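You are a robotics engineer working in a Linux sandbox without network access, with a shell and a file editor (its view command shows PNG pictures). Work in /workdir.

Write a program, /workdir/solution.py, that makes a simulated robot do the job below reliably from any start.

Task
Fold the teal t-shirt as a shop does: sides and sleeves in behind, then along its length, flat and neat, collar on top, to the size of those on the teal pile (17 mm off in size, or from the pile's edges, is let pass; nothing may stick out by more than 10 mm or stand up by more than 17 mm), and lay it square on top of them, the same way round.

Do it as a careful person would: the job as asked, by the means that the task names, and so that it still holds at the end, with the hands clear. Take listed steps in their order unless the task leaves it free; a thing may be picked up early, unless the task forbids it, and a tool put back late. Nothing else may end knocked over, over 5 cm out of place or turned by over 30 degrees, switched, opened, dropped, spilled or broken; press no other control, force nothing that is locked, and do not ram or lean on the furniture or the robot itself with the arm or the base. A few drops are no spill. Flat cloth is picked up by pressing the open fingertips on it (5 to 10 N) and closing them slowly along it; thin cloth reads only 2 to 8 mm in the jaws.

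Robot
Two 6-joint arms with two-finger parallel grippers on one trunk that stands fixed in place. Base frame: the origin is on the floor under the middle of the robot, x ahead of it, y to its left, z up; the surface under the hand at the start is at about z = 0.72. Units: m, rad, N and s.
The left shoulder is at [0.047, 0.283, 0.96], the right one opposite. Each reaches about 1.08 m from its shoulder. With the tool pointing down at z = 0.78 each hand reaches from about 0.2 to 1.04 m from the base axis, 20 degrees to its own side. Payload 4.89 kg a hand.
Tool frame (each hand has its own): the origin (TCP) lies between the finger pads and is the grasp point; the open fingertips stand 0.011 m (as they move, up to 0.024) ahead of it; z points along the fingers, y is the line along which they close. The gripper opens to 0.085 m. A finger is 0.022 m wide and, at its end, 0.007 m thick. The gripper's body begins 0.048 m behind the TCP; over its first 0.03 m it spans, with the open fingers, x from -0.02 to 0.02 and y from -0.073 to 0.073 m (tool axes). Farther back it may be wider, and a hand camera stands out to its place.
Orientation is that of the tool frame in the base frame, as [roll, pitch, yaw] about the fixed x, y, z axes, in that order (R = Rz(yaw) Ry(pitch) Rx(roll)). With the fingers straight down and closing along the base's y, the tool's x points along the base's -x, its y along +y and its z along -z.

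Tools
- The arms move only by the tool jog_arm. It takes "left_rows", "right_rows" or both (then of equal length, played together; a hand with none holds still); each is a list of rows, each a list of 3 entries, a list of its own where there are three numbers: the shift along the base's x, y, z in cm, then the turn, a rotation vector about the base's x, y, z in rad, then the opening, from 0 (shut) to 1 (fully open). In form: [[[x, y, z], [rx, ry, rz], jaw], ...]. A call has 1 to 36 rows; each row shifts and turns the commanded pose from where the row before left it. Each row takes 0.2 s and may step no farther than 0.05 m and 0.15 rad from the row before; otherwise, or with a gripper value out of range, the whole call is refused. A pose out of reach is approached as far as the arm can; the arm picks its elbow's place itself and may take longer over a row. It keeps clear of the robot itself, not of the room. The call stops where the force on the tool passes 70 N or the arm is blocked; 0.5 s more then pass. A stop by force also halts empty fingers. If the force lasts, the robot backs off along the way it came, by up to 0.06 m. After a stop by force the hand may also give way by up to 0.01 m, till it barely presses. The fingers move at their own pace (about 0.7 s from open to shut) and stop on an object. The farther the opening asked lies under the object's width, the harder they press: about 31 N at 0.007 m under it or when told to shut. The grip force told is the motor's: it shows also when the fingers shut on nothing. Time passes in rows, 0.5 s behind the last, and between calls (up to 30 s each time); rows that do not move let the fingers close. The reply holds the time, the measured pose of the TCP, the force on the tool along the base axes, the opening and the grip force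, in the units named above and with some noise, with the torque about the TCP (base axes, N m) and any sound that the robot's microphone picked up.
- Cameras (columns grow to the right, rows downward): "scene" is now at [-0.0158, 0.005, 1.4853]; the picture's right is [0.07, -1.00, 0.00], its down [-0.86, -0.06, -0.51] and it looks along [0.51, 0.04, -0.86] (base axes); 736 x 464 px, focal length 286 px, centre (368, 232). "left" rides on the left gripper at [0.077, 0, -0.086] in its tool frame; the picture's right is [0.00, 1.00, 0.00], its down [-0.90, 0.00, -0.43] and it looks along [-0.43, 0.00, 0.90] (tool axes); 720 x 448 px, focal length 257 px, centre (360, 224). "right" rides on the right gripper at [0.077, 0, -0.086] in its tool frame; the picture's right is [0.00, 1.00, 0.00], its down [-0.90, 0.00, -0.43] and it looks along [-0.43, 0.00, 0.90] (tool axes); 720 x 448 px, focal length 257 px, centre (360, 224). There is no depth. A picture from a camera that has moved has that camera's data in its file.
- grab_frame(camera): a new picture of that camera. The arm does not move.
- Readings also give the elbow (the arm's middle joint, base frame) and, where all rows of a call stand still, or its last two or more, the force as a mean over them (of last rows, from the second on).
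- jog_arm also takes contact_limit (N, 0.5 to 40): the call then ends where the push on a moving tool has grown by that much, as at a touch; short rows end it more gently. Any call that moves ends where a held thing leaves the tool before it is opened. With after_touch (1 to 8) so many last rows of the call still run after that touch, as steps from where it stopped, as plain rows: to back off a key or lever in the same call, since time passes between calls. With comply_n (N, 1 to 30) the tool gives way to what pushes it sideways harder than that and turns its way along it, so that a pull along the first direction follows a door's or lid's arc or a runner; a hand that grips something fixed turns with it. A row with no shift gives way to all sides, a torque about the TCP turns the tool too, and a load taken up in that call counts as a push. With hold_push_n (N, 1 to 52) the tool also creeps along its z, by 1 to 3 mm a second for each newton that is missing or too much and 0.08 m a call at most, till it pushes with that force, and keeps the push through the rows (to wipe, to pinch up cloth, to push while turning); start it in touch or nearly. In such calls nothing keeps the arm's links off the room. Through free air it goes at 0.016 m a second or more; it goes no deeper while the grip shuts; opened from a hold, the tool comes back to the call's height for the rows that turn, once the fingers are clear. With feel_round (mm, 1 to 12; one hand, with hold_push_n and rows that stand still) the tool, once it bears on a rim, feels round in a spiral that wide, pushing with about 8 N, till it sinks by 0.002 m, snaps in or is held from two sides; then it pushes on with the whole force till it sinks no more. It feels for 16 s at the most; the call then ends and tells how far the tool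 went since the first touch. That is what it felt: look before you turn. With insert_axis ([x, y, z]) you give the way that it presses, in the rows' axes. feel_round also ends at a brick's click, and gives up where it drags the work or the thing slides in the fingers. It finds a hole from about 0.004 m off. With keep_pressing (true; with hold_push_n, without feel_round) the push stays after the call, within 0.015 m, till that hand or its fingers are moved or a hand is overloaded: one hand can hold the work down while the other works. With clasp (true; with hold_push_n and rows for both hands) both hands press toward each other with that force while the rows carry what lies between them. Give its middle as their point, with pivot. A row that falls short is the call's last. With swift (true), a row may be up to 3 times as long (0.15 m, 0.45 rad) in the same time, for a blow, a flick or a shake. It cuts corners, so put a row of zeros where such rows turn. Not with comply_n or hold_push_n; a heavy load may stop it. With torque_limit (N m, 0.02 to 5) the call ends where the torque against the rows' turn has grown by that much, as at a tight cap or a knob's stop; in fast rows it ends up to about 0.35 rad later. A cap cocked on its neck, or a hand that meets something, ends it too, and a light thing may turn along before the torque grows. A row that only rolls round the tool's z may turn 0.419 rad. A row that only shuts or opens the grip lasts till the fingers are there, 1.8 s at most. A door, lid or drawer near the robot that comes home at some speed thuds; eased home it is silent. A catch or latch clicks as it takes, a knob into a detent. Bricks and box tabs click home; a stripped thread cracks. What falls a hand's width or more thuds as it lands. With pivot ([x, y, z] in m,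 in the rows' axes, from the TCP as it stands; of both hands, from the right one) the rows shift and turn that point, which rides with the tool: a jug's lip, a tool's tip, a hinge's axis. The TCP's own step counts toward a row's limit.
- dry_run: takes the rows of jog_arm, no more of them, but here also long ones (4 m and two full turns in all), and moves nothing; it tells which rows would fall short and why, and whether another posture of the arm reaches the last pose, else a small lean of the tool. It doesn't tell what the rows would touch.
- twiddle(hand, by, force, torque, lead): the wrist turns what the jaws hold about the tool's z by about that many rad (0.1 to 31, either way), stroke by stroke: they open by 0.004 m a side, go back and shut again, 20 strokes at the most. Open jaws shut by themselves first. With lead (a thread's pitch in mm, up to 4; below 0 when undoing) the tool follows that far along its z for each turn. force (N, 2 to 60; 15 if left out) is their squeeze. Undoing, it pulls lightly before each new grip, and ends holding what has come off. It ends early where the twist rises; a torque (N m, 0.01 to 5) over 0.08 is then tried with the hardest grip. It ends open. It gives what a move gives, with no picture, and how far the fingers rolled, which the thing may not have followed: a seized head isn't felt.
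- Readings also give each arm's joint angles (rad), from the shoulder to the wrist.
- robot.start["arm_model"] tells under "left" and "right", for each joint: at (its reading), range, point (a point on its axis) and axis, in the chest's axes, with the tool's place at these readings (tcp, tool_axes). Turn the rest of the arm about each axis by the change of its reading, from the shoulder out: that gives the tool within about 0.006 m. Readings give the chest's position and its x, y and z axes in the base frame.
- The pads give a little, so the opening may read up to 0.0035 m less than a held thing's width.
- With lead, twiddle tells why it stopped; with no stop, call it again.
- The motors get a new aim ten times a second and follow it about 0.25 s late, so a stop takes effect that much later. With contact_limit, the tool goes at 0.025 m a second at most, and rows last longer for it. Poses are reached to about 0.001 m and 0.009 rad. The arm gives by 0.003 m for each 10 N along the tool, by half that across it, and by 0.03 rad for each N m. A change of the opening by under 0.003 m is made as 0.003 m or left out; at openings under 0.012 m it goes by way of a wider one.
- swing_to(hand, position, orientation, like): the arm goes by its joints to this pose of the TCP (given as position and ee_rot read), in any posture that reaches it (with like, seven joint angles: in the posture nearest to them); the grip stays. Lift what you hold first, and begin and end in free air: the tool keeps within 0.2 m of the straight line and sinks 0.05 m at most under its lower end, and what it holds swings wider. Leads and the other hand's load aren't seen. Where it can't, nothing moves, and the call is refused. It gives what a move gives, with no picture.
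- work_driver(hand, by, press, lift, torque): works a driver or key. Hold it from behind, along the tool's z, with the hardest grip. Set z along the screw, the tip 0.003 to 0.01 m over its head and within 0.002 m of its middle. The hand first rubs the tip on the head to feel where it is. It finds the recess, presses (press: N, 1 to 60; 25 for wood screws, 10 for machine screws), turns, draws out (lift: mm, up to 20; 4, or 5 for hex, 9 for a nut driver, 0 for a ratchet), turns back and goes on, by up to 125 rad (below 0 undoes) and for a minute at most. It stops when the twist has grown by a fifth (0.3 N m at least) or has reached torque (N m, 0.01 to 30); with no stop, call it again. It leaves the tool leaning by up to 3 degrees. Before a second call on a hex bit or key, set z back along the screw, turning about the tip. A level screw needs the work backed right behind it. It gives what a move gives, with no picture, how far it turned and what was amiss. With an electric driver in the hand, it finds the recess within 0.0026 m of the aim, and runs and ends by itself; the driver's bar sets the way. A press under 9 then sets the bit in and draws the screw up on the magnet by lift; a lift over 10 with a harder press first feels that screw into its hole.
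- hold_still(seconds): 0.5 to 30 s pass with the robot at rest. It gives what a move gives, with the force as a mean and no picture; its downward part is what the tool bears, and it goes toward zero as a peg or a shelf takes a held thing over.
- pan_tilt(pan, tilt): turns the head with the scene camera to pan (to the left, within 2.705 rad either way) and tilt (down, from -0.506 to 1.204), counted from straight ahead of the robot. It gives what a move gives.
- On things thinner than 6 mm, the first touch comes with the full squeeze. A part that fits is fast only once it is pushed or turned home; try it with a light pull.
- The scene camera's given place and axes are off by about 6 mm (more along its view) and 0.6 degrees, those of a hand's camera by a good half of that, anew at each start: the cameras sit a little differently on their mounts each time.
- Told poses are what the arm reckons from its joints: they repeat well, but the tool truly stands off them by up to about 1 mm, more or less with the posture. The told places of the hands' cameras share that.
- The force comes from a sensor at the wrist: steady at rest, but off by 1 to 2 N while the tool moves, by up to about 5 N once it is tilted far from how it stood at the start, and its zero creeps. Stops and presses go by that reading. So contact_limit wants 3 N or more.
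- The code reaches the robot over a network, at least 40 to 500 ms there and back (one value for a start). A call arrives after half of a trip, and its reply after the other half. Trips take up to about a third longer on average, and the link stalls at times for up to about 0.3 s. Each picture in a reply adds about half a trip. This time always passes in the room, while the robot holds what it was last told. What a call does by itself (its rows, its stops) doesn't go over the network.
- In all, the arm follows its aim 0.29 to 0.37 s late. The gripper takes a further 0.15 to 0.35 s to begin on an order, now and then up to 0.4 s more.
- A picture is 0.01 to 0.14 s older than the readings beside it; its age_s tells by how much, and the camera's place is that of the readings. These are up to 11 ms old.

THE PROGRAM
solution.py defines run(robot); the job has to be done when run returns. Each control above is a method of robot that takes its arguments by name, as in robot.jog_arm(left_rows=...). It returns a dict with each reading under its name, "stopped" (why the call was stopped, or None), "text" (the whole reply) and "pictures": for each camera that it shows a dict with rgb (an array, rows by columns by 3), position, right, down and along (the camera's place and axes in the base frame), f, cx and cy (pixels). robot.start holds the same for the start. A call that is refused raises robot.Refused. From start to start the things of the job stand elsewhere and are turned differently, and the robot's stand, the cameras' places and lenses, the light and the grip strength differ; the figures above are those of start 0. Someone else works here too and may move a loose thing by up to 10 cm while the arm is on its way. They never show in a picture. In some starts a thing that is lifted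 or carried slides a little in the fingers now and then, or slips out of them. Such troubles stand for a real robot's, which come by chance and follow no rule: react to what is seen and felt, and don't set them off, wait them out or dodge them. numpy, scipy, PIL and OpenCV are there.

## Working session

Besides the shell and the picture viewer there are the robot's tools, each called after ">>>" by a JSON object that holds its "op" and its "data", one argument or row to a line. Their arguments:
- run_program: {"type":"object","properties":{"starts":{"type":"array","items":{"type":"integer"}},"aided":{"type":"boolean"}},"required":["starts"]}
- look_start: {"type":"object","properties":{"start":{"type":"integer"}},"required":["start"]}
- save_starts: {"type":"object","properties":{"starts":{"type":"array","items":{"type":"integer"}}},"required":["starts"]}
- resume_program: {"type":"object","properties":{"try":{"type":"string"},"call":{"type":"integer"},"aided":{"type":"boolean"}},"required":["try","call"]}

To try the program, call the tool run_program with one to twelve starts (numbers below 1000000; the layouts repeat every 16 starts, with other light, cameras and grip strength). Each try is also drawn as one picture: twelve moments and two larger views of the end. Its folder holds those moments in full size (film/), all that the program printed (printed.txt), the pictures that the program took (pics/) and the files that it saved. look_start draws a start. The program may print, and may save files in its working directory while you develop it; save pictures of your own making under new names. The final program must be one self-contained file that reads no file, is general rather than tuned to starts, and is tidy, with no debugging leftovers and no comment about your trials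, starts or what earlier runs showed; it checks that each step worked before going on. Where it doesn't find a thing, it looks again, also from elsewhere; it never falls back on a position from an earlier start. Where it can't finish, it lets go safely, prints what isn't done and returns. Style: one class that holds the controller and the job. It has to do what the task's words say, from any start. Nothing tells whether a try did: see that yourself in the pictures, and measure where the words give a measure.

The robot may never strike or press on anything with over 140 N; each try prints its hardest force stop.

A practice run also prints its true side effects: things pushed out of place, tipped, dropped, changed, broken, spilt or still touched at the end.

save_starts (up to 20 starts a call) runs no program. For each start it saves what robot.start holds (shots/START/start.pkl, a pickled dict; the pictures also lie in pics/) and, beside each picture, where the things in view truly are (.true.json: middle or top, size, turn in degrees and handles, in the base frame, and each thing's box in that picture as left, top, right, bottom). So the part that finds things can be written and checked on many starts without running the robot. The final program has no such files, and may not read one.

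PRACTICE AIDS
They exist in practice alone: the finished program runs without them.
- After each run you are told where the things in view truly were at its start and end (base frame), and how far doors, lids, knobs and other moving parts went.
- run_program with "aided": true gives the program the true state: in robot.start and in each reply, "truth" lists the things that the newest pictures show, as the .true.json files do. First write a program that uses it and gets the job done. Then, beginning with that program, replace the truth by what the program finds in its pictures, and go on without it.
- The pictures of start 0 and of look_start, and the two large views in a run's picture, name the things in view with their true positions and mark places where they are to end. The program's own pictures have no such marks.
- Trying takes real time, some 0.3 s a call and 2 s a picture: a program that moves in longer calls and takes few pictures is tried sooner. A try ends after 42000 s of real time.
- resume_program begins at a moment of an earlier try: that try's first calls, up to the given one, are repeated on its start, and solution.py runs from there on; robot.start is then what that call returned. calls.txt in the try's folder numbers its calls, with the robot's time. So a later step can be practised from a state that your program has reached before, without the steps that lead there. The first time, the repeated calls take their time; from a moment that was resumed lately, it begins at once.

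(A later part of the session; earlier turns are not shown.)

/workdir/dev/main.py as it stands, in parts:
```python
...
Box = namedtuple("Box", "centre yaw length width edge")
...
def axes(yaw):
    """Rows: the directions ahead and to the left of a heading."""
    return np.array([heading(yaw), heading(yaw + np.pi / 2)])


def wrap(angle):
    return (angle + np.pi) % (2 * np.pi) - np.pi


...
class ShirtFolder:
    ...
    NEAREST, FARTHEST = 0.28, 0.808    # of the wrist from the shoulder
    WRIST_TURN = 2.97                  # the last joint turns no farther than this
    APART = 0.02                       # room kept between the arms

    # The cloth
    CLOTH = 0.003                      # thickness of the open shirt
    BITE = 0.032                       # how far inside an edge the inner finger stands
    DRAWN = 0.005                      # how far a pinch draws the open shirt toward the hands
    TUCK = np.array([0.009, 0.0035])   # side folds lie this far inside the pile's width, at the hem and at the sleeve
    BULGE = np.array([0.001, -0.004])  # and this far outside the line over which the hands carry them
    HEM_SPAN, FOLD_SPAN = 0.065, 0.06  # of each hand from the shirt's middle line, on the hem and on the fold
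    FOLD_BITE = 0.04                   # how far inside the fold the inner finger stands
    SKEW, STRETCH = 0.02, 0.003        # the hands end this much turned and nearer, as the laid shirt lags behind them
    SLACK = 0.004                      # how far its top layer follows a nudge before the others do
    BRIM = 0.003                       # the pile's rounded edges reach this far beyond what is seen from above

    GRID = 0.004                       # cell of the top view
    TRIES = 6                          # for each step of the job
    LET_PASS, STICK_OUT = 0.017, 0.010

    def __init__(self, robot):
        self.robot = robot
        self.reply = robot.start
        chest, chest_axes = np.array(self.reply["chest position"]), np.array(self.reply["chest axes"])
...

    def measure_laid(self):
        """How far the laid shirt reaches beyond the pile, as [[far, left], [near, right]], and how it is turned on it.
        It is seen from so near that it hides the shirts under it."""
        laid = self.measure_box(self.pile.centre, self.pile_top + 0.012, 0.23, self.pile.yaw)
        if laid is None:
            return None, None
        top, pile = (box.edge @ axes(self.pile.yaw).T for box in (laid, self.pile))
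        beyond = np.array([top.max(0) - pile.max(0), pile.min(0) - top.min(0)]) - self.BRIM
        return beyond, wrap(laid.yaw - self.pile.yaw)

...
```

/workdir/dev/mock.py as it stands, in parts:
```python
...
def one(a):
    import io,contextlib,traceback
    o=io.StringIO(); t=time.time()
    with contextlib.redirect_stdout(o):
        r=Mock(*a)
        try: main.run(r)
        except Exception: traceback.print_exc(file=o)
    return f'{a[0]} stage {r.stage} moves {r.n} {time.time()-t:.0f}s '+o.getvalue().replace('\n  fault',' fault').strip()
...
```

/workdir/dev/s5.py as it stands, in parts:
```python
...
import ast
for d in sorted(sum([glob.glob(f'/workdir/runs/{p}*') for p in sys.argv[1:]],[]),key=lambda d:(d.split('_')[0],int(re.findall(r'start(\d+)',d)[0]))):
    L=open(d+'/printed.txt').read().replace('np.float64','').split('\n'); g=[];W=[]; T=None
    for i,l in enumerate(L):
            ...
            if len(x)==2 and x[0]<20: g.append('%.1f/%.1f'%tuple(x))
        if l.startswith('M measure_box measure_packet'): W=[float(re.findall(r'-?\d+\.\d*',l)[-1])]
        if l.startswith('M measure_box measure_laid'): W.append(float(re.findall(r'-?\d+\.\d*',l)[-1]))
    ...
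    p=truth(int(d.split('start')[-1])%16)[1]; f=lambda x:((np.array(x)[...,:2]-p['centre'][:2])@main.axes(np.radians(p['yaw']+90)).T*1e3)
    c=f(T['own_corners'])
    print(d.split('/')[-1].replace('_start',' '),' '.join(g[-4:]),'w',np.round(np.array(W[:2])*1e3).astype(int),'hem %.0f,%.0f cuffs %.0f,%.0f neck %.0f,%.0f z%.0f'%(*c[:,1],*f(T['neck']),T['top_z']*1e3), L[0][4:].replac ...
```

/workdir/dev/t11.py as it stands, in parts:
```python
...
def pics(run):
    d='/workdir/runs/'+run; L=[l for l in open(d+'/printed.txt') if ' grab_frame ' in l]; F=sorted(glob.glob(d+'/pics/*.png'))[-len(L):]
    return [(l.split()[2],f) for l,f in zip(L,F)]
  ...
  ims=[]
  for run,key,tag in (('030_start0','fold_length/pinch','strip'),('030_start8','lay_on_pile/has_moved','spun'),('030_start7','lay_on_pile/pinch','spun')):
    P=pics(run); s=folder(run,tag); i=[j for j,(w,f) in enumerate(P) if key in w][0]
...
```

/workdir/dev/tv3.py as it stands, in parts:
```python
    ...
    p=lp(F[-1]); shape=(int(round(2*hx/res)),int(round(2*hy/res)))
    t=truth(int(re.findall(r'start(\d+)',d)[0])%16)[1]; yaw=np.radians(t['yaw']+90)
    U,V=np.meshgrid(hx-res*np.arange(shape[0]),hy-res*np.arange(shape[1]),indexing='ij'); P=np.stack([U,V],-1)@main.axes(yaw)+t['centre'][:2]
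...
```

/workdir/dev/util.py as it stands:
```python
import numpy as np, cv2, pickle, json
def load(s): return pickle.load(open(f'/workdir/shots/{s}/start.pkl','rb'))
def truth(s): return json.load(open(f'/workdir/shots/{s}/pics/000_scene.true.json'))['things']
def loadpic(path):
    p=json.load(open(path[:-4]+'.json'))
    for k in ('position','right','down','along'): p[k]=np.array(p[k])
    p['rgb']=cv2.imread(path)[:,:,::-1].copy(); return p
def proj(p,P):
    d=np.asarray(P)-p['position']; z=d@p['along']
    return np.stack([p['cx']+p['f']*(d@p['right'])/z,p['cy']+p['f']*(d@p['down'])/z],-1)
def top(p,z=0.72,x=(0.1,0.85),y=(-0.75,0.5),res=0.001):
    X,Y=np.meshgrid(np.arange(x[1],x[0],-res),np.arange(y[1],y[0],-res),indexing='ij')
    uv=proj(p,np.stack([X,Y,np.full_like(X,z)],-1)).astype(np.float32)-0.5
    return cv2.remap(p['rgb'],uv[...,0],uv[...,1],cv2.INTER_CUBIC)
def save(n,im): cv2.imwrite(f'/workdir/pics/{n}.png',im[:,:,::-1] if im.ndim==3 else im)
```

View /workdir/pics/t.png

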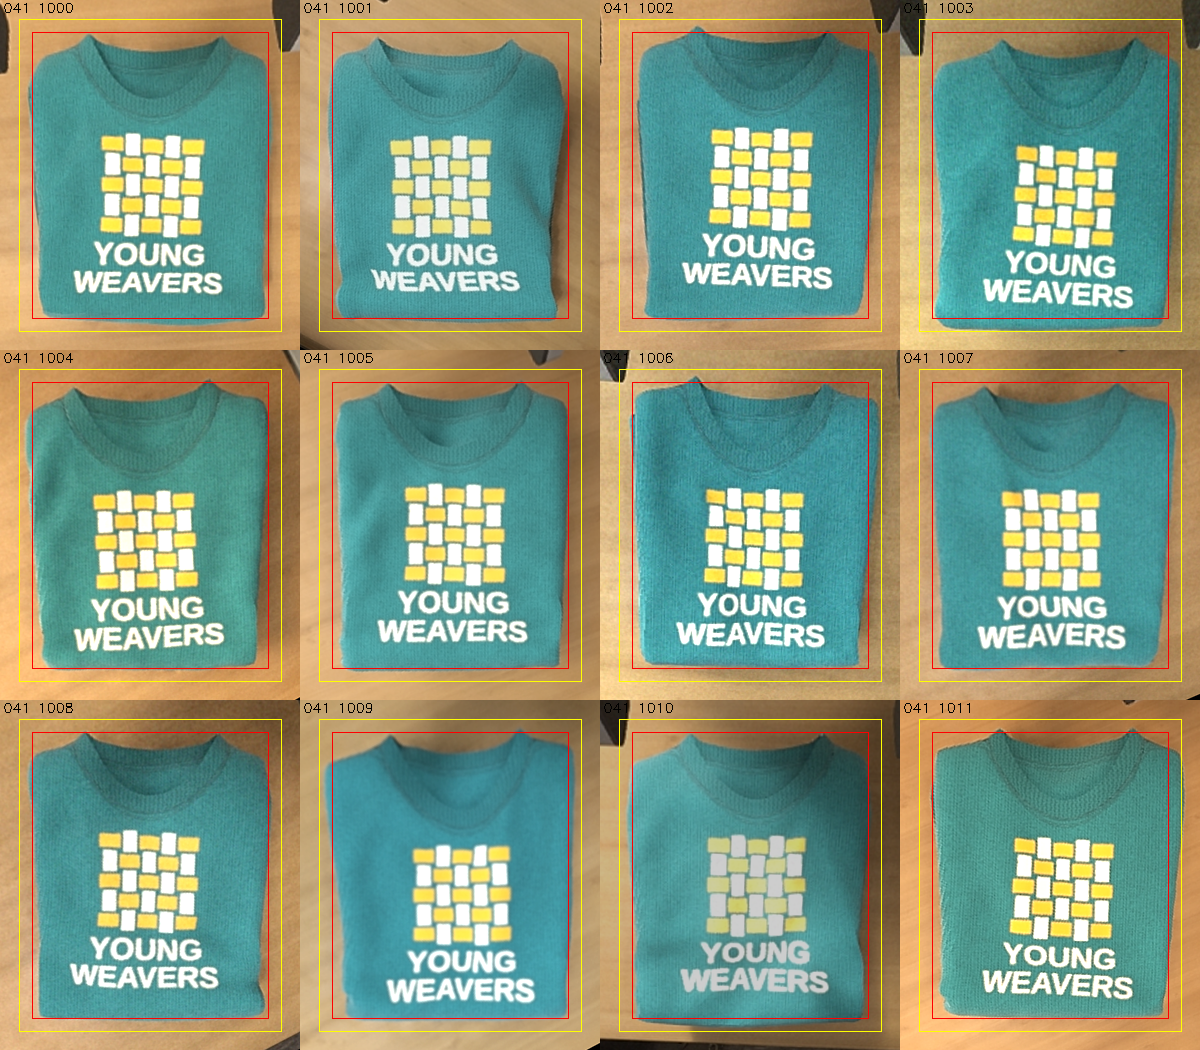

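```bash
cd /workdir/dev; cat > s6.py <<'E'
from t11 import *
R=[]
for d in sorted(glob.glob('/workdir/runs/0[34][016]_start*')):
    try: st=pickle.load(open(d+'/state_laid.pkl','rb'))
    except Exception: continue
    k=int(d.split('start')[-1])%16; t=truth(k)[1]; yaw=np.radians(t['yaw']+90); b=main.Box(*st['pile'])
    e=(b.edge-t['centre'][:2])@main.axes(b.yaw).T*1e3; c=(b.centre-t['centre'][:2])@main.axes(b.yaw).T*1e3
    R.append([k,*e.max(0),*-e.min(0),c[1]+b.width*500,-c[1]+b.width*500,*c,np.degrees(b.yaw-yaw)])
R=np.array(R); np.set_printoptions(precision=1,suppress=True,linewidth=200)
print('k far left near right | fitL fitR | cx cy yaw')
for k in range(16): print(R[R[:,0]==k].mean(0))
print(R.mean(0)); print(R.std(0))
E
python3 s6.py
```

```text
k far left near right | fitL fitR | cx cy yaw
[  0.  111.3  93.9 114.7  95.9  90.7  92.   -1.7  -0.6  -0.2]
[  1.  111.6  92.5 113.7  97.5  89.2  93.7  -1.   -2.2   0.4]
[  2.  111.2  93.  115.2  96.8  90.1  93.3  -2.   -1.6  -0.2]
[  3.  112.9  92.1 112.9  97.7  88.9  94.   -0.   -2.5   0.1]
[  4.  110.7  94.  113.8  93.6  91.2  90.6  -1.6   0.3   0.1]
[  5.  111.5  93.9 113.4  94.1  91.   90.8  -1.    0.1  -0.1]
[  6.  110.9  91.9 114.2  96.   89.1  93.2  -1.7  -2.    0.9]
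[  7.  110.5  93.5 114.2  94.7  90.6  91.5  -1.9  -0.5   0.6]
[  8.  110.1  94.3 113.2  92.9  91.4  89.9  -1.5   0.7   0.5]
[  9.  110.6  92.3 113.9  94.8  89.4  92.1  -1.6  -1.3   0.7]
[ 10.  110.3  94.6 113.7  93.2  91.6  90.1  -1.7   0.8  -0.1]
[ 11.  108.7  94.  116.8  94.7  91.2  91.8  -4.   -0.3   0.8]
[ 12.  109.   94.  116.1  95.4  90.8  91.8  -3.5  -0.5  -0.2]
[ 13.  109.4  93.1 116.4  96.4  90.   92.8  -3.5  -1.4  -0.1]
[ 14.  109.2  94.1 116.3  95.4  90.6  91.9  -3.5  -0.7   0.9]
[ 15.  111.6  93.5 114.6  96.3  90.4  92.8  -1.5  -1.2  -0.2]
[  7.8 110.6  93.4 114.5  95.2  90.4  91.9  -1.9  -0.8   0.3]
[4.  1.1 0.8 1.2 1.4 0.8 1.3 1.1 1.  0.4]
```

View /workdir/runs/041_start1011/film.png

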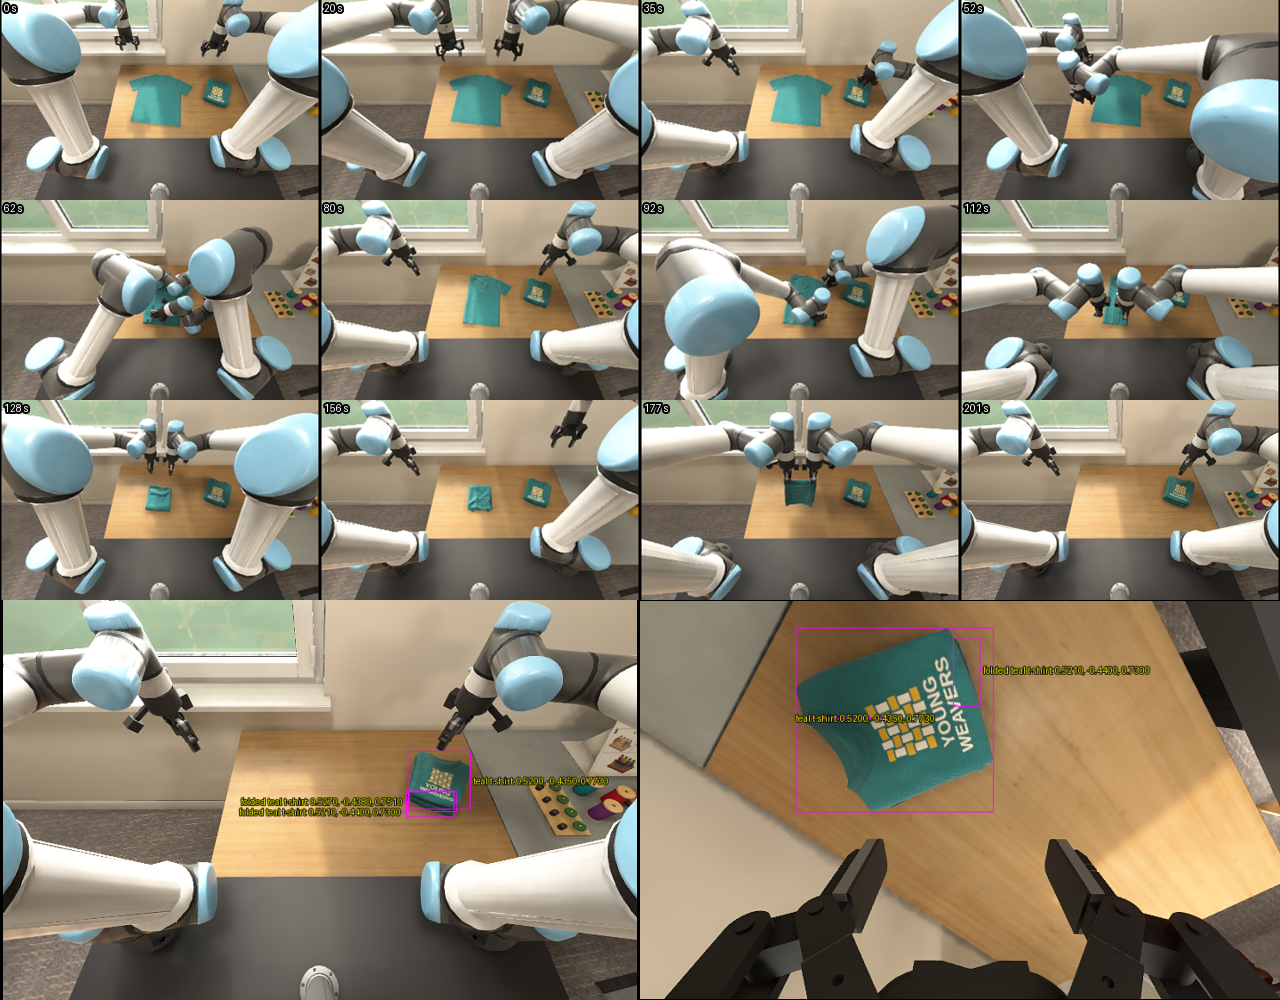

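```bash
cd /workdir/dev; cp main.py main_v6.py; python3 - <<'E'
s=open('main.py').read()
def rep(a,b,n=1):
    global s
    assert s.count(a)==n,(a,s.count(a))
    s=s.replace(a,b)
rep("    BRIM = 0.003                       # the pile's rounded edges reach this far beyond what is seen from above\n","")
rep("""        beyond = np.array([top.max(0) - pile.max(0), pile.min(0) - top.min(0)]) - self.BRIM
        return beyond, wrap(laid.yaw - self.pile.yaw)""","""        return np.array([top.max(0) - pile.max(0), pile.min(0) - top.min(0)]), wrap(laid.yaw - self.pile.yaw)""")
rep("TUCK = np.array([0.009, 0.0035]) ","TUCK = np.array([0.009, 0.004])  ")
open('main.py','w').write(s)
E
grep -n BRIM main.py; python3 -c "
import mock; print(mock.one((3,)))"; cp main.py ../solution.py
```

```text
3 stage 4 moves 60 8s The shirt lies folded on the pile.
```

>>> {"op": "run_program", "data": {
  "starts": [20004,20005,20006,20007,31012,31013,31014,31015,47001,47007,47010,47011]
}}

```text
start 20004: the program ran to its end; ended at 238 s after 112 calls; force stops 0; side effects: none; picture: runs/042_start20004/film.png
truly, at the start (base frame, m): teal t-shirt middle [0.452, 0.02, 0.722], its own corners (two of the hem, then the upper outer ends) [[0.241, -0.173, 0.722], [0.203, 0.158, 0.722], [0.537, 0.284, 0.723], [0.596, -0.218, 0.723]], the middle of its top edge [0.653, 0.043, 0.722], 100% lying open; folded teal t-shirt middle [0.375, -0.397, 0.751], turned -87.0 degrees; folded teal t-shirt middle [0.375, -0.404, 0.73], turned -90.0 degrees
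truly, at the end (base frame, m): teal t-shirt middle [0.365, -0.398, 0.774], its own corners (two of the hem, then the upper outer ends) [[0.465, -0.363, 0.769], [0.468, -0.427, 0.77], [0.402, -0.344, 0.783], [0.4, -0.454, 0.775]], the middle of its top edge [0.477, -0.394, 0.765], 27% lying open; folded teal t-shirt middle [0.375, -0.397, 0.751], turned -87.0 degrees; folded teal t-shirt middle [0.375, -0.404, 0.73], turned -90.0 degrees
The shirt lies folded on the pile.

start 20005: the program ran to its end; ended at 241 s after 112 calls; force stops 0; side effects: none; picture: runs/042_start20005/film.png
truly, at the start (base frame, m): teal t-shirt middle [0.422, 0.018, 0.722], its own corners (two of the hem, then the upper outer ends) [[0.193, -0.151, 0.722], [0.189, 0.182, 0.722], [0.534, 0.272, 0.723], [0.54, -0.233, 0.723]], the middle of its top edge [0.625, 0.021, 0.722], 100% lying open; folded teal t-shirt middle [0.5, -0.449, 0.751], turned -85.0 degrees; folded teal t-shirt middle [0.502, -0.455, 0.73], turned -88.0 degrees
truly, at the end (base frame, m): teal t-shirt middle [0.485, -0.448, 0.773], its own corners (two of the hem, then the upper outer ends) [[0.58, -0.409, 0.766], [0.585, -0.481, 0.776], [0.516, -0.387, 0.775], [0.531, -0.499, 0.777]], the middle of its top edge [0.602, -0.438, 0.763], 27% lying open; folded teal t-shirt middle [0.5, -0.449, 0.751], turned -85.0 degrees; folded teal t-shirt middle [0.502, -0.455, 0.73], turned -88.0 degrees
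The shirt lies folded on the pile.

start 20006: the program ran to its end; ended at 246 s after 113 calls; force stops 0; side effects: none; picture: runs/042_start20006/film.png
truly, at the start (base frame, m): teal t-shirt middle [0.472, 0.02, 0.722], its own corners (two of the hem, then the upper outer ends) [[0.217, -0.107, 0.722], [0.27, 0.222, 0.722], [0.626, 0.25, 0.723], [0.545, -0.248, 0.723]], the middle of its top edge [0.672, -0.013, 0.722], 100% lying open; folded teal t-shirt middle [0.394, -0.455, 0.751], turned -86.0 degrees; folded teal t-shirt middle [0.396, -0.461, 0.73], turned -88.0 degrees
truly, at the end (base frame, m): teal t-shirt middle [0.382, -0.456, 0.775], its own corners (two of the hem, then the upper outer ends) [[0.469, -0.414, 0.78], [0.483, -0.489, 0.766], [0.418, -0.399, 0.78], [0.419, -0.515, 0.78]], the middle of its top edge [0.497, -0.45, 0.763], 27% lying open; folded teal t-shirt middle [0.394, -0.455, 0.751], turned -86.0 degrees; folded teal t-shirt middle [0.396, -0.461, 0.73], turned -88.0 degrees
The shirt lies folded on the pile.

start 20007: the program ran to its end; ended at 192 s after 90 calls; force stops 0; side effects: none; picture: runs/042_start20007/film.png
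truly, at the start (base frame, m): teal t-shirt middle [0.477, 0.01, 0.722], its own corners (two of the hem, then the upper outer ends) [[0.238, -0.146, 0.722], [0.254, 0.187, 0.722], [0.604, 0.256, 0.723], [0.58, -0.248, 0.723]], the middle of its top edge [0.68, 0.0, 0.722], 100% lying open; folded teal t-shirt middle [0.462, -0.446, 0.751], turned -97.0 degrees; folded teal t-shirt middle [0.46, -0.46, 0.73], turned -99.0 degrees
truly, at the end (base frame, m): teal t-shirt middle [0.451, -0.445, 0.775], its own corners (two of the hem, then the upper outer ends) [[0.545, -0.421, 0.769], [0.543, -0.49, 0.773], [0.505, -0.399, 0.782], [0.494, -0.5, 0.782]], the middle of its top edge [0.566, -0.461, 0.763], 28% lying open; folded teal t-shirt middle [0.462, -0.446, 0.751], turned -97.0 degrees; folded teal t-shirt middle [0.46, -0.46, 0.73], turned -99.0 degrees
The shirt lies folded on the pile.

start 31012: the program ran to its end; ended at 253 s after 113 calls; force stops 0; side effects: none; picture: runs/042_start31012/film.png
truly, at the start (base frame, m): teal t-shirt middle [0.452, 0.02, 0.722], its own corners (two of the hem, then the upper outer ends) [[0.241, -0.173, 0.722], [0.203, 0.158, 0.722], [0.537, 0.284, 0.723], [0.596, -0.218, 0.723]], the middle of its top edge [0.653, 0.043, 0.722], 100% lying open; folded teal t-shirt middle [0.375, -0.397, 0.751], turned -87.0 degrees; folded teal t-shirt middle [0.375, -0.404, 0.73], turned -90.0 degrees
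truly, at the end (base frame, m): teal t-shirt middle [0.367, -0.398, 0.773], its own corners (two of the hem, then the upper outer ends) [[0.47, -0.347, 0.767], [0.478, -0.437, 0.774], [0.41, -0.349, 0.775], [0.408, -0.443, 0.771]], the middle of its top edge [0.474, -0.392, 0.763], 26% lying open; folded teal t-shirt middle [0.375, -0.397, 0.751], turned -87.0 degrees; folded teal t-shirt middle [0.375, -0.404, 0.73], turned -90.0 degrees
The shirt lies folded on the pile.

start 31013: the program ran to its end; ended at 220 s after 112 calls; force stops 0; side effects: none; picture: runs/042_start31013/film.png
truly, at the start (base frame, m): teal t-shirt middle [0.422, 0.018, 0.722], its own corners (two of the hem, then the upper outer ends) [[0.193, -0.151, 0.722], [0.189, 0.182, 0.722], [0.534, 0.272, 0.723], [0.54, -0.233, 0.723]], the middle of its top edge [0.625, 0.02, 0.722], 100% lying open; folded teal t-shirt middle [0.5, -0.449, 0.751], turned -85.0 degrees; folded teal t-shirt middle [0.502, -0.455, 0.73], turned -88.0 degrees
truly, at the end (base frame, m): teal t-shirt middle [0.488, -0.451, 0.774], its own corners (two of the hem, then the upper outer ends) [[0.584, -0.403, 0.773], [0.594, -0.48, 0.771], [0.52, -0.399, 0.781], [0.533, -0.5, 0.774]], the middle of its top edge [0.602, -0.451, 0.764], 27% lying open; folded teal t-shirt middle [0.5, -0.449, 0.751], turned -85.0 degrees; folded teal t-shirt middle [0.502, -0.455, 0.73], turned -88.0 degrees
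The shirt lies folded on the pile.

start 31014: the program ran to its end; ended at 257 s after 118 calls; force stops 0; side effects: none; picture: runs/042_start31014/film.png
truly, at the start (base frame, m): teal t-shirt middle [0.472, 0.02, 0.722], its own corners (two of the hem, then the upper outer ends) [[0.217, -0.107, 0.722], [0.27, 0.222, 0.722], [0.626, 0.25, 0.723], [0.545, -0.248, 0.723]], the middle of its top edge [0.672, -0.013, 0.722], 100% lying open; folded teal t-shirt middle [0.394, -0.455, 0.751], turned -86.0 degrees; folded teal t-shirt middle [0.396, -0.461, 0.73], turned -88.0 degrees
truly, at the end (base frame, m): teal t-shirt middle [0.382, -0.456, 0.773], its own corners (two of the hem, then the upper outer ends) [[0.475, -0.406, 0.768], [0.487, -0.481, 0.777], [0.421, -0.398, 0.775], [0.422, -0.51, 0.772]], the middle of its top edge [0.495, -0.438, 0.763], 27% lying open; folded teal t-shirt middle [0.394, -0.455, 0.751], turned -86.0 degrees; folded teal t-shirt middle [0.396, -0.461, 0.73], turned -88.0 degrees
The shirt lies folded on the pile.

start 31015: the program ran to its end; ended at 229 s after 90 calls; force stops 0; side effects: none; picture: runs/042_start31015/film.png
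truly, at the start (base frame, m): teal t-shirt middle [0.477, 0.01, 0.722], its own corners (two of the hem, then the upper outer ends) [[0.238, -0.146, 0.722], [0.254, 0.187, 0.722], [0.604, 0.256, 0.723], [0.58, -0.248, 0.723]], the middle of its top edge [0.68, 0.0, 0.722], 100% lying open; folded teal t-shirt middle [0.462, -0.446, 0.751], turned -97.0 degrees; folded teal t-shirt middle [0.46, -0.46, 0.73], turned -99.0 degrees
truly, at the end (base frame, m): teal t-shirt middle [0.452, -0.446, 0.773], its own corners (two of the hem, then the upper outer ends) [[0.556, -0.406, 0.769], [0.555, -0.496, 0.768], [0.502, -0.401, 0.775], [0.481, -0.506, 0.776]], the middle of its top edge [0.562, -0.471, 0.765], 28% lying open; folded teal t-shirt middle [0.462, -0.446, 0.751], turned -97.0 degrees; folded teal t-shirt middle [0.46, -0.46, 0.73], turned -99.0 degrees
The shirt lies folded on the pile.

start 47001: the program ran to its end; ended at 282 s after 131 calls; force stops 0; side effects: none; picture: runs/042_start47001/film.png
truly, at the start (base frame, m): teal t-shirt middle [0.434, -0.13, 0.722], its own corners (two of the hem, then the upper outer ends) [[0.24, -0.339, 0.722], [0.174, -0.012, 0.722], [0.497, 0.14, 0.723], [0.596, -0.354, 0.723]], the middle of its top edge [0.633, -0.09, 0.722], 100% lying open; folded teal t-shirt middle [0.36, -0.528, 0.751], turned -62.0 degrees; folded teal t-shirt middle [0.363, -0.539, 0.73], turned -65.0 degrees
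truly, at the end (base frame, m): teal t-shirt middle [0.348, -0.535, 0.774], its own corners (two of the hem, then the upper outer ends) [[0.418, -0.457, 0.766], [0.446, -0.519, 0.77], [0.349, -0.471, 0.778], [0.408, -0.571, 0.776]], the middle of its top edge [0.455, -0.488, 0.763], 27% lying open; folded teal t-shirt middle [0.36, -0.528, 0.751], turned -62.0 degrees; folded teal t-shirt middle [0.363, -0.539, 0.73], turned -65.0 degrees
The shirt lies folded on the pile.

start 47007: the program ran to its end; ended at 223 s after 113 calls; force stops 0; side effects: none; picture: runs/042_start47007/film.png
truly, at the start (base frame, m): teal t-shirt middle [0.446, -0.1, 0.722], its own corners (two of the hem, then the upper outer ends) [[0.171, -0.177, 0.722], [0.286, 0.136, 0.722], [0.64, 0.097, 0.723], [0.466, -0.376, 0.723]], the middle of its top edge [0.636, -0.17, 0.722], 100% lying open; folded teal t-shirt middle [0.466, -0.547, 0.751], turned -113.0 degrees; folded teal t-shirt middle [0.46, -0.549, 0.73], turned -116.0 degrees
truly, at the end (base frame, m): teal t-shirt middle [0.452, -0.541, 0.773], its own corners (two of the hem, then the upper outer ends) [[0.556, -0.549, 0.766], [0.532, -0.613, 0.766], [0.514, -0.506, 0.778], [0.467, -0.605, 0.773]], the middle of its top edge [0.56, -0.578, 0.763], 27% lying open; folded teal t-shirt middle [0.466, -0.547, 0.751], turned -113.0 degrees; folded teal t-shirt middle [0.46, -0.549, 0.73], turned -116.0 degrees
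The shirt lies folded on the pile.

start 47010: the program ran to its end; ended at 256 s after 118 calls; force stops 0; side effects: none; picture: runs/042_start47010/film.png
truly, at the start (base frame, m): teal t-shirt middle [0.482, 0.011, 0.722], its own corners (two of the hem, then the upper outer ends) [[0.275, -0.186, 0.722], [0.23, 0.144, 0.722], [0.562, 0.276, 0.723], [0.63, -0.224, 0.723]], the middle of its top edge [0.683, 0.038, 0.722], 100% lying open; folded teal t-shirt middle [0.337, -0.272, 0.751], turned -88.0 degrees; folded teal t-shirt middle [0.336, -0.28, 0.73], turned -91.0 degrees
truly, at the end (base frame, m): teal t-shirt middle [0.325, -0.277, 0.773], its own corners (two of the hem, then the upper outer ends) [[0.41, -0.214, 0.764], [0.428, -0.306, 0.773], [0.367, -0.228, 0.779], [0.373, -0.332, 0.774]], the middle of its top edge [0.445, -0.283, 0.763], 29% lying open; folded teal t-shirt middle [0.337, -0.272, 0.751], turned -88.0 degrees; folded teal t-shirt middle [0.336, -0.28, 0.73], turned -91.0 degrees
Not done: setting it square with the pile's edges. Reason: its far, left, near and right edges lie [ 8. 12.  5.  6.] mm beyond the pile's.

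start 47011: the program ran to its end; ended at 194 s after 90 calls; force stops 0; side effects: none; picture: runs/042_start47011/film.png
truly, at the start (base frame, m): teal t-shirt middle [0.504, 0.003, 0.722], its own corners (two of the hem, then the upper outer ends) [[0.255, -0.136, 0.722], [0.293, 0.195, 0.722], [0.647, 0.241, 0.723], [0.589, -0.261, 0.723]], the middle of its top edge [0.706, -0.02, 0.722], 100% lying open; folded teal t-shirt middle [0.527, -0.438, 0.751], turned -114.0 degrees; folded teal t-shirt middle [0.521, -0.44, 0.73], turned -117.0 degrees
truly, at the end (base frame, m): teal t-shirt middle [0.513, -0.431, 0.774], its own corners (two of the hem, then the upper outer ends) [[0.623, -0.435, 0.767], [0.592, -0.493, 0.769], [0.566, -0.4, 0.776], [0.516, -0.497, 0.777]], the middle of its top edge [0.619, -0.477, 0.763], 27% lying open; folded teal t-shirt middle [0.527, -0.438, 0.751], turned -114.0 degrees; folded teal t-shirt middle [0.521, -0.44, 0.73], turned -117.0 degrees
The shirt lies folded on the pile.
```

```bash
cd /workdir/dev; python3 tv3.py 042 4 0.0008
```

```text
042_start20004 beyond the pile: far -4 left -5 near -3 right +2  size off -7 x -3
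042_start20005 beyond the pile: far -6 left +2 near +5 right -3  size off -2 x -2
042_start20006 beyond the pile: far -4 left -1 near +1 right -0  size off -3 x -1
042_start20007 beyond the pile: far -3 left -1 near +4 right +5  size off +1 x +4
042_start31012 beyond the pile: far +2 left +2 near -5 right +3  size off -3 x +5
042_start31013 beyond the pile: far -6 left -1 near +4 right +6  size off -2 x +5
042_start31014 beyond the pile: far +2 left +5 near +2 right -4  size off +4 x +1
042_start31015 beyond the pile: far -2 left +6 near -1 right +6  size off -3 x +12
042_start47001 beyond the pile: far -4 left -2 near +2 right -2  size off -2 x -4
042_start47007 beyond the pile: far -5 left +2 near +4 right -0  size off -1 x +1
042_start47010 beyond the pile: far +2 left +9 near +2 right +4  size off +5 x +13
042_start47011 beyond the pile: far -7 left -3 near +3 right -6  size off -4 x -8
```

View /workdir/pics/t.png

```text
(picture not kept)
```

```bash
cd /workdir/dev; cat > s7.py <<'E'
# distance between the hem's corners / between the cuffs, and the hem's offset from the neck, at each stage
from t11 import *
import ast
ST=[('strip','fold_length/measure_box'),('up','fold_length t'),('packet','turn_round/come_down'),('spun','lay_on_pile/pinch'),('hang','lay_on_pile/has_moved'),('laid','measure_laid')]
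A=[]
for d in sorted(sum([glob.glob(f'/workdir/runs/{p}*') for p in sys.argv[1:]],[]),key=lambda d:(d.split('_')[0],int(re.findall(r'start(\d+)',d)[0]))):
    L=open(d+'/printed.txt').read().replace('np.float64','').split('\n'); row=[]; k=int(d.split('start')[-1]); py=np.radians(truth(k%16)[1]['yaw']+90)
    for name,key in ST:
        I=[i for i,l in enumerate(L) if ' grab_frame ' in l and key in l and 'TRUE' in L[i+1]]
        if not I: row.append([np.nan]*3); continue
        i=I[0]; T=ast.literal_eval(L[i+1].split('TRUE ')[1])
        B=[l for l in L[:i+3] if l.startswith('M measure_box') and 'pile' not in l]
        yaw=py if name in('hang','laid') else float(re.findall(r'-?\d+\.\d*',B[-1])[2])
        sg=-1 if name in('hang','laid') else 1
        v=sg*(np.array(T['own_corners'])[:,:2]-T['neck'][:2])@main.axes(yaw)[1]*1e3
        row.append([v[1]-v[0],v[3]-v[2],(v[0]+v[1])/2])
    row=np.array(row); A.append(row)
    print('%-7s'%d.split('/')[-1].replace('_start',' '),' | '.join(' '.join('%4.0f'%x for x in row[:,j]) for j in range(3)))
for f in (np.nanmedian,np.nanstd): print(' '*7,' | '.join(' '.join('%4.0f'%x for x in f(A,axis=0)[:,j]) for j in range(3)))
E
python3 s7.py 031 036 038 039 040
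```

```text
031 0     37   40   44   44   78   88 |  117  117  120  119  104   99 |    2    7    0   -2   -2   -5
031 1     29   39   50   43   73   79 |  118  117  120  120  102   97 |    2    1   -1   -0    0   -4
031 2     32   46   80   78   65   69 |  114  114  117  115   92   92 |   -3    3   18   19    8    9
031 3     33   41   51   44   76   87 |  104  104  104  104   93   88 |    3   -3    1    0   12   13
031 6     27   41   37   35   80  101 |  -56  -56  -52  -51  -66  -68 |  -34  -30  -35  -39  -24  -24
031 7     29   43   54   53   92  106 |  103  102  106  106   65   62 |   -1    5    1   -2    4   -2
031 8     29   40   73   66   91   99 |  119  119  123  123   98   95 |    2    5   14   16    7    9
031 9     32   49   71   64   69   78 |  109  110  112  111   99  101 |   -6    1    4    6    4    6
031 10    26   34   40   40   67   79 |  115  116  118  119   97   98 |    3   13    8    7    9    9
031 11    34   39   54   50   67   70 |  115  115  115  114   96   95 |   -3    3   -5   -6   -4    1
031 13    35   36   43   34   65   78 |  112  112  114  113  106  101 |   -1    5    1   -2   -9   -9
031 15    44   44   53   51   82   94 |  115  115  116  117   98   87 |   -8   -2   -1   -1    3   -2
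036 4     33   41   47   45   78   90 |  111  111  110  110  101  105 |    1   -0    7    5   19   26
036 5     32   34   62   64   75   81 |  113  112  118  115  106  107 |    2   12   19   18    5   10
036 6     33   43   58   53  167  157 |  115  115  119  121  -30  -38 |   -1   -1    2    3  -73  -61
036 7     35   42   45   38   89  105 |  120  120  120  120   91   90 |   -5   -2   -3   -7  -20  -16
036 8     28   36   39   36   87   96 |  115  115  120  119  102  106 |    4    9    7    6   -0    5
036 11    34   48   45   43   49   50 |  119  120  119  119  112  115 |   -1    6   -2   -2   -3   -2
036 12    36   42   44   43   66   71 |  107  107  106  106  106  105 |   -1    6    2   -2   -4   -5
036 14    31   35   48   36   62   69 |  127  127  127  126  115  112 |    3    6    4    6   -0    2
036 23    34   43   69   62  nan   82 |  118  117  119  118  nan  105 |   -6    3    3    6  nan    7
036 39    32   35   69   65   82   90 |  115  115  120  120  110  114 |    3    6    5    6    1    4
036 55    30   43   66   64  nan   82 |  127  127  126  126  nan  111 |    2    9   13   14  nan   20
036 71    32   45   51   51   67   71 |  119  119  116  115  107  106 |   -0    2    1   -1    1    6
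038 6    nan  nan  nan   53   77   89 |  nan  nan  nan  121  106  106 |  nan  nan  nan    3   -3   -4
039 6    nan  nan  nan   53   87   98 |  nan  nan  nan  121  115  116 |  nan  nan  nan    3  -10  -20
040 3     31   39   45   38   74   92 |  103  104  111  113  102  102 |   -0    4   -0    1    4   -3
040 4     34   44   52   45   64   72 |  118  119  124  123  117  114 |    4    2    5    2    5    6
040 5     25   38   73   73   70   76 |  124  125  130  129  116  113 |    6   15   23   23   11    7
040 6     25   50   66   64   84   92 |  103  103  103  103   98   98 |    4   13    9    9  -13  -18
040 7     28   29   58   57   66   72 |  119  119  120  119  100   97 |    0    7   15   15   10   10
040 9     30   39   45   45   67   77 |  110  111  114  114  107  100 |   -1    9    1   -1    2    5
040 10    26   35   35   37   45   56 |  108  107  112  111  103  105 |    3   16    6    4   11   17
040 12    23   25   36   32   60   68 |  121  120  120  120  100  100 |    1    8    2    2   10   16
040 13    36   39   46   43   83   80 |  111  112  112  111   99   97 |   -3    7   -3   -3   -7   -6
040 15    30   56   72   64   54   66 |  114  114  117  116   95  103 |   -1   -5   -5   -9    9   -2
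040 23    32   43   56   53   82   93 |  118  118  120  119  102   98 |    3    2    9    9    6    1
040 39    25   36   37   35   40   49 |  117  117  122  122  120  123 |    4    8    0   -1   -0   -5
          32   41   51   48   74   81 |  115  115  118  119  102  101 |    0    5    2    3    2    1
           4    6   12   12   20   18 |   29   29   28   28   36   36 |    6    8    9   10   15   15
```

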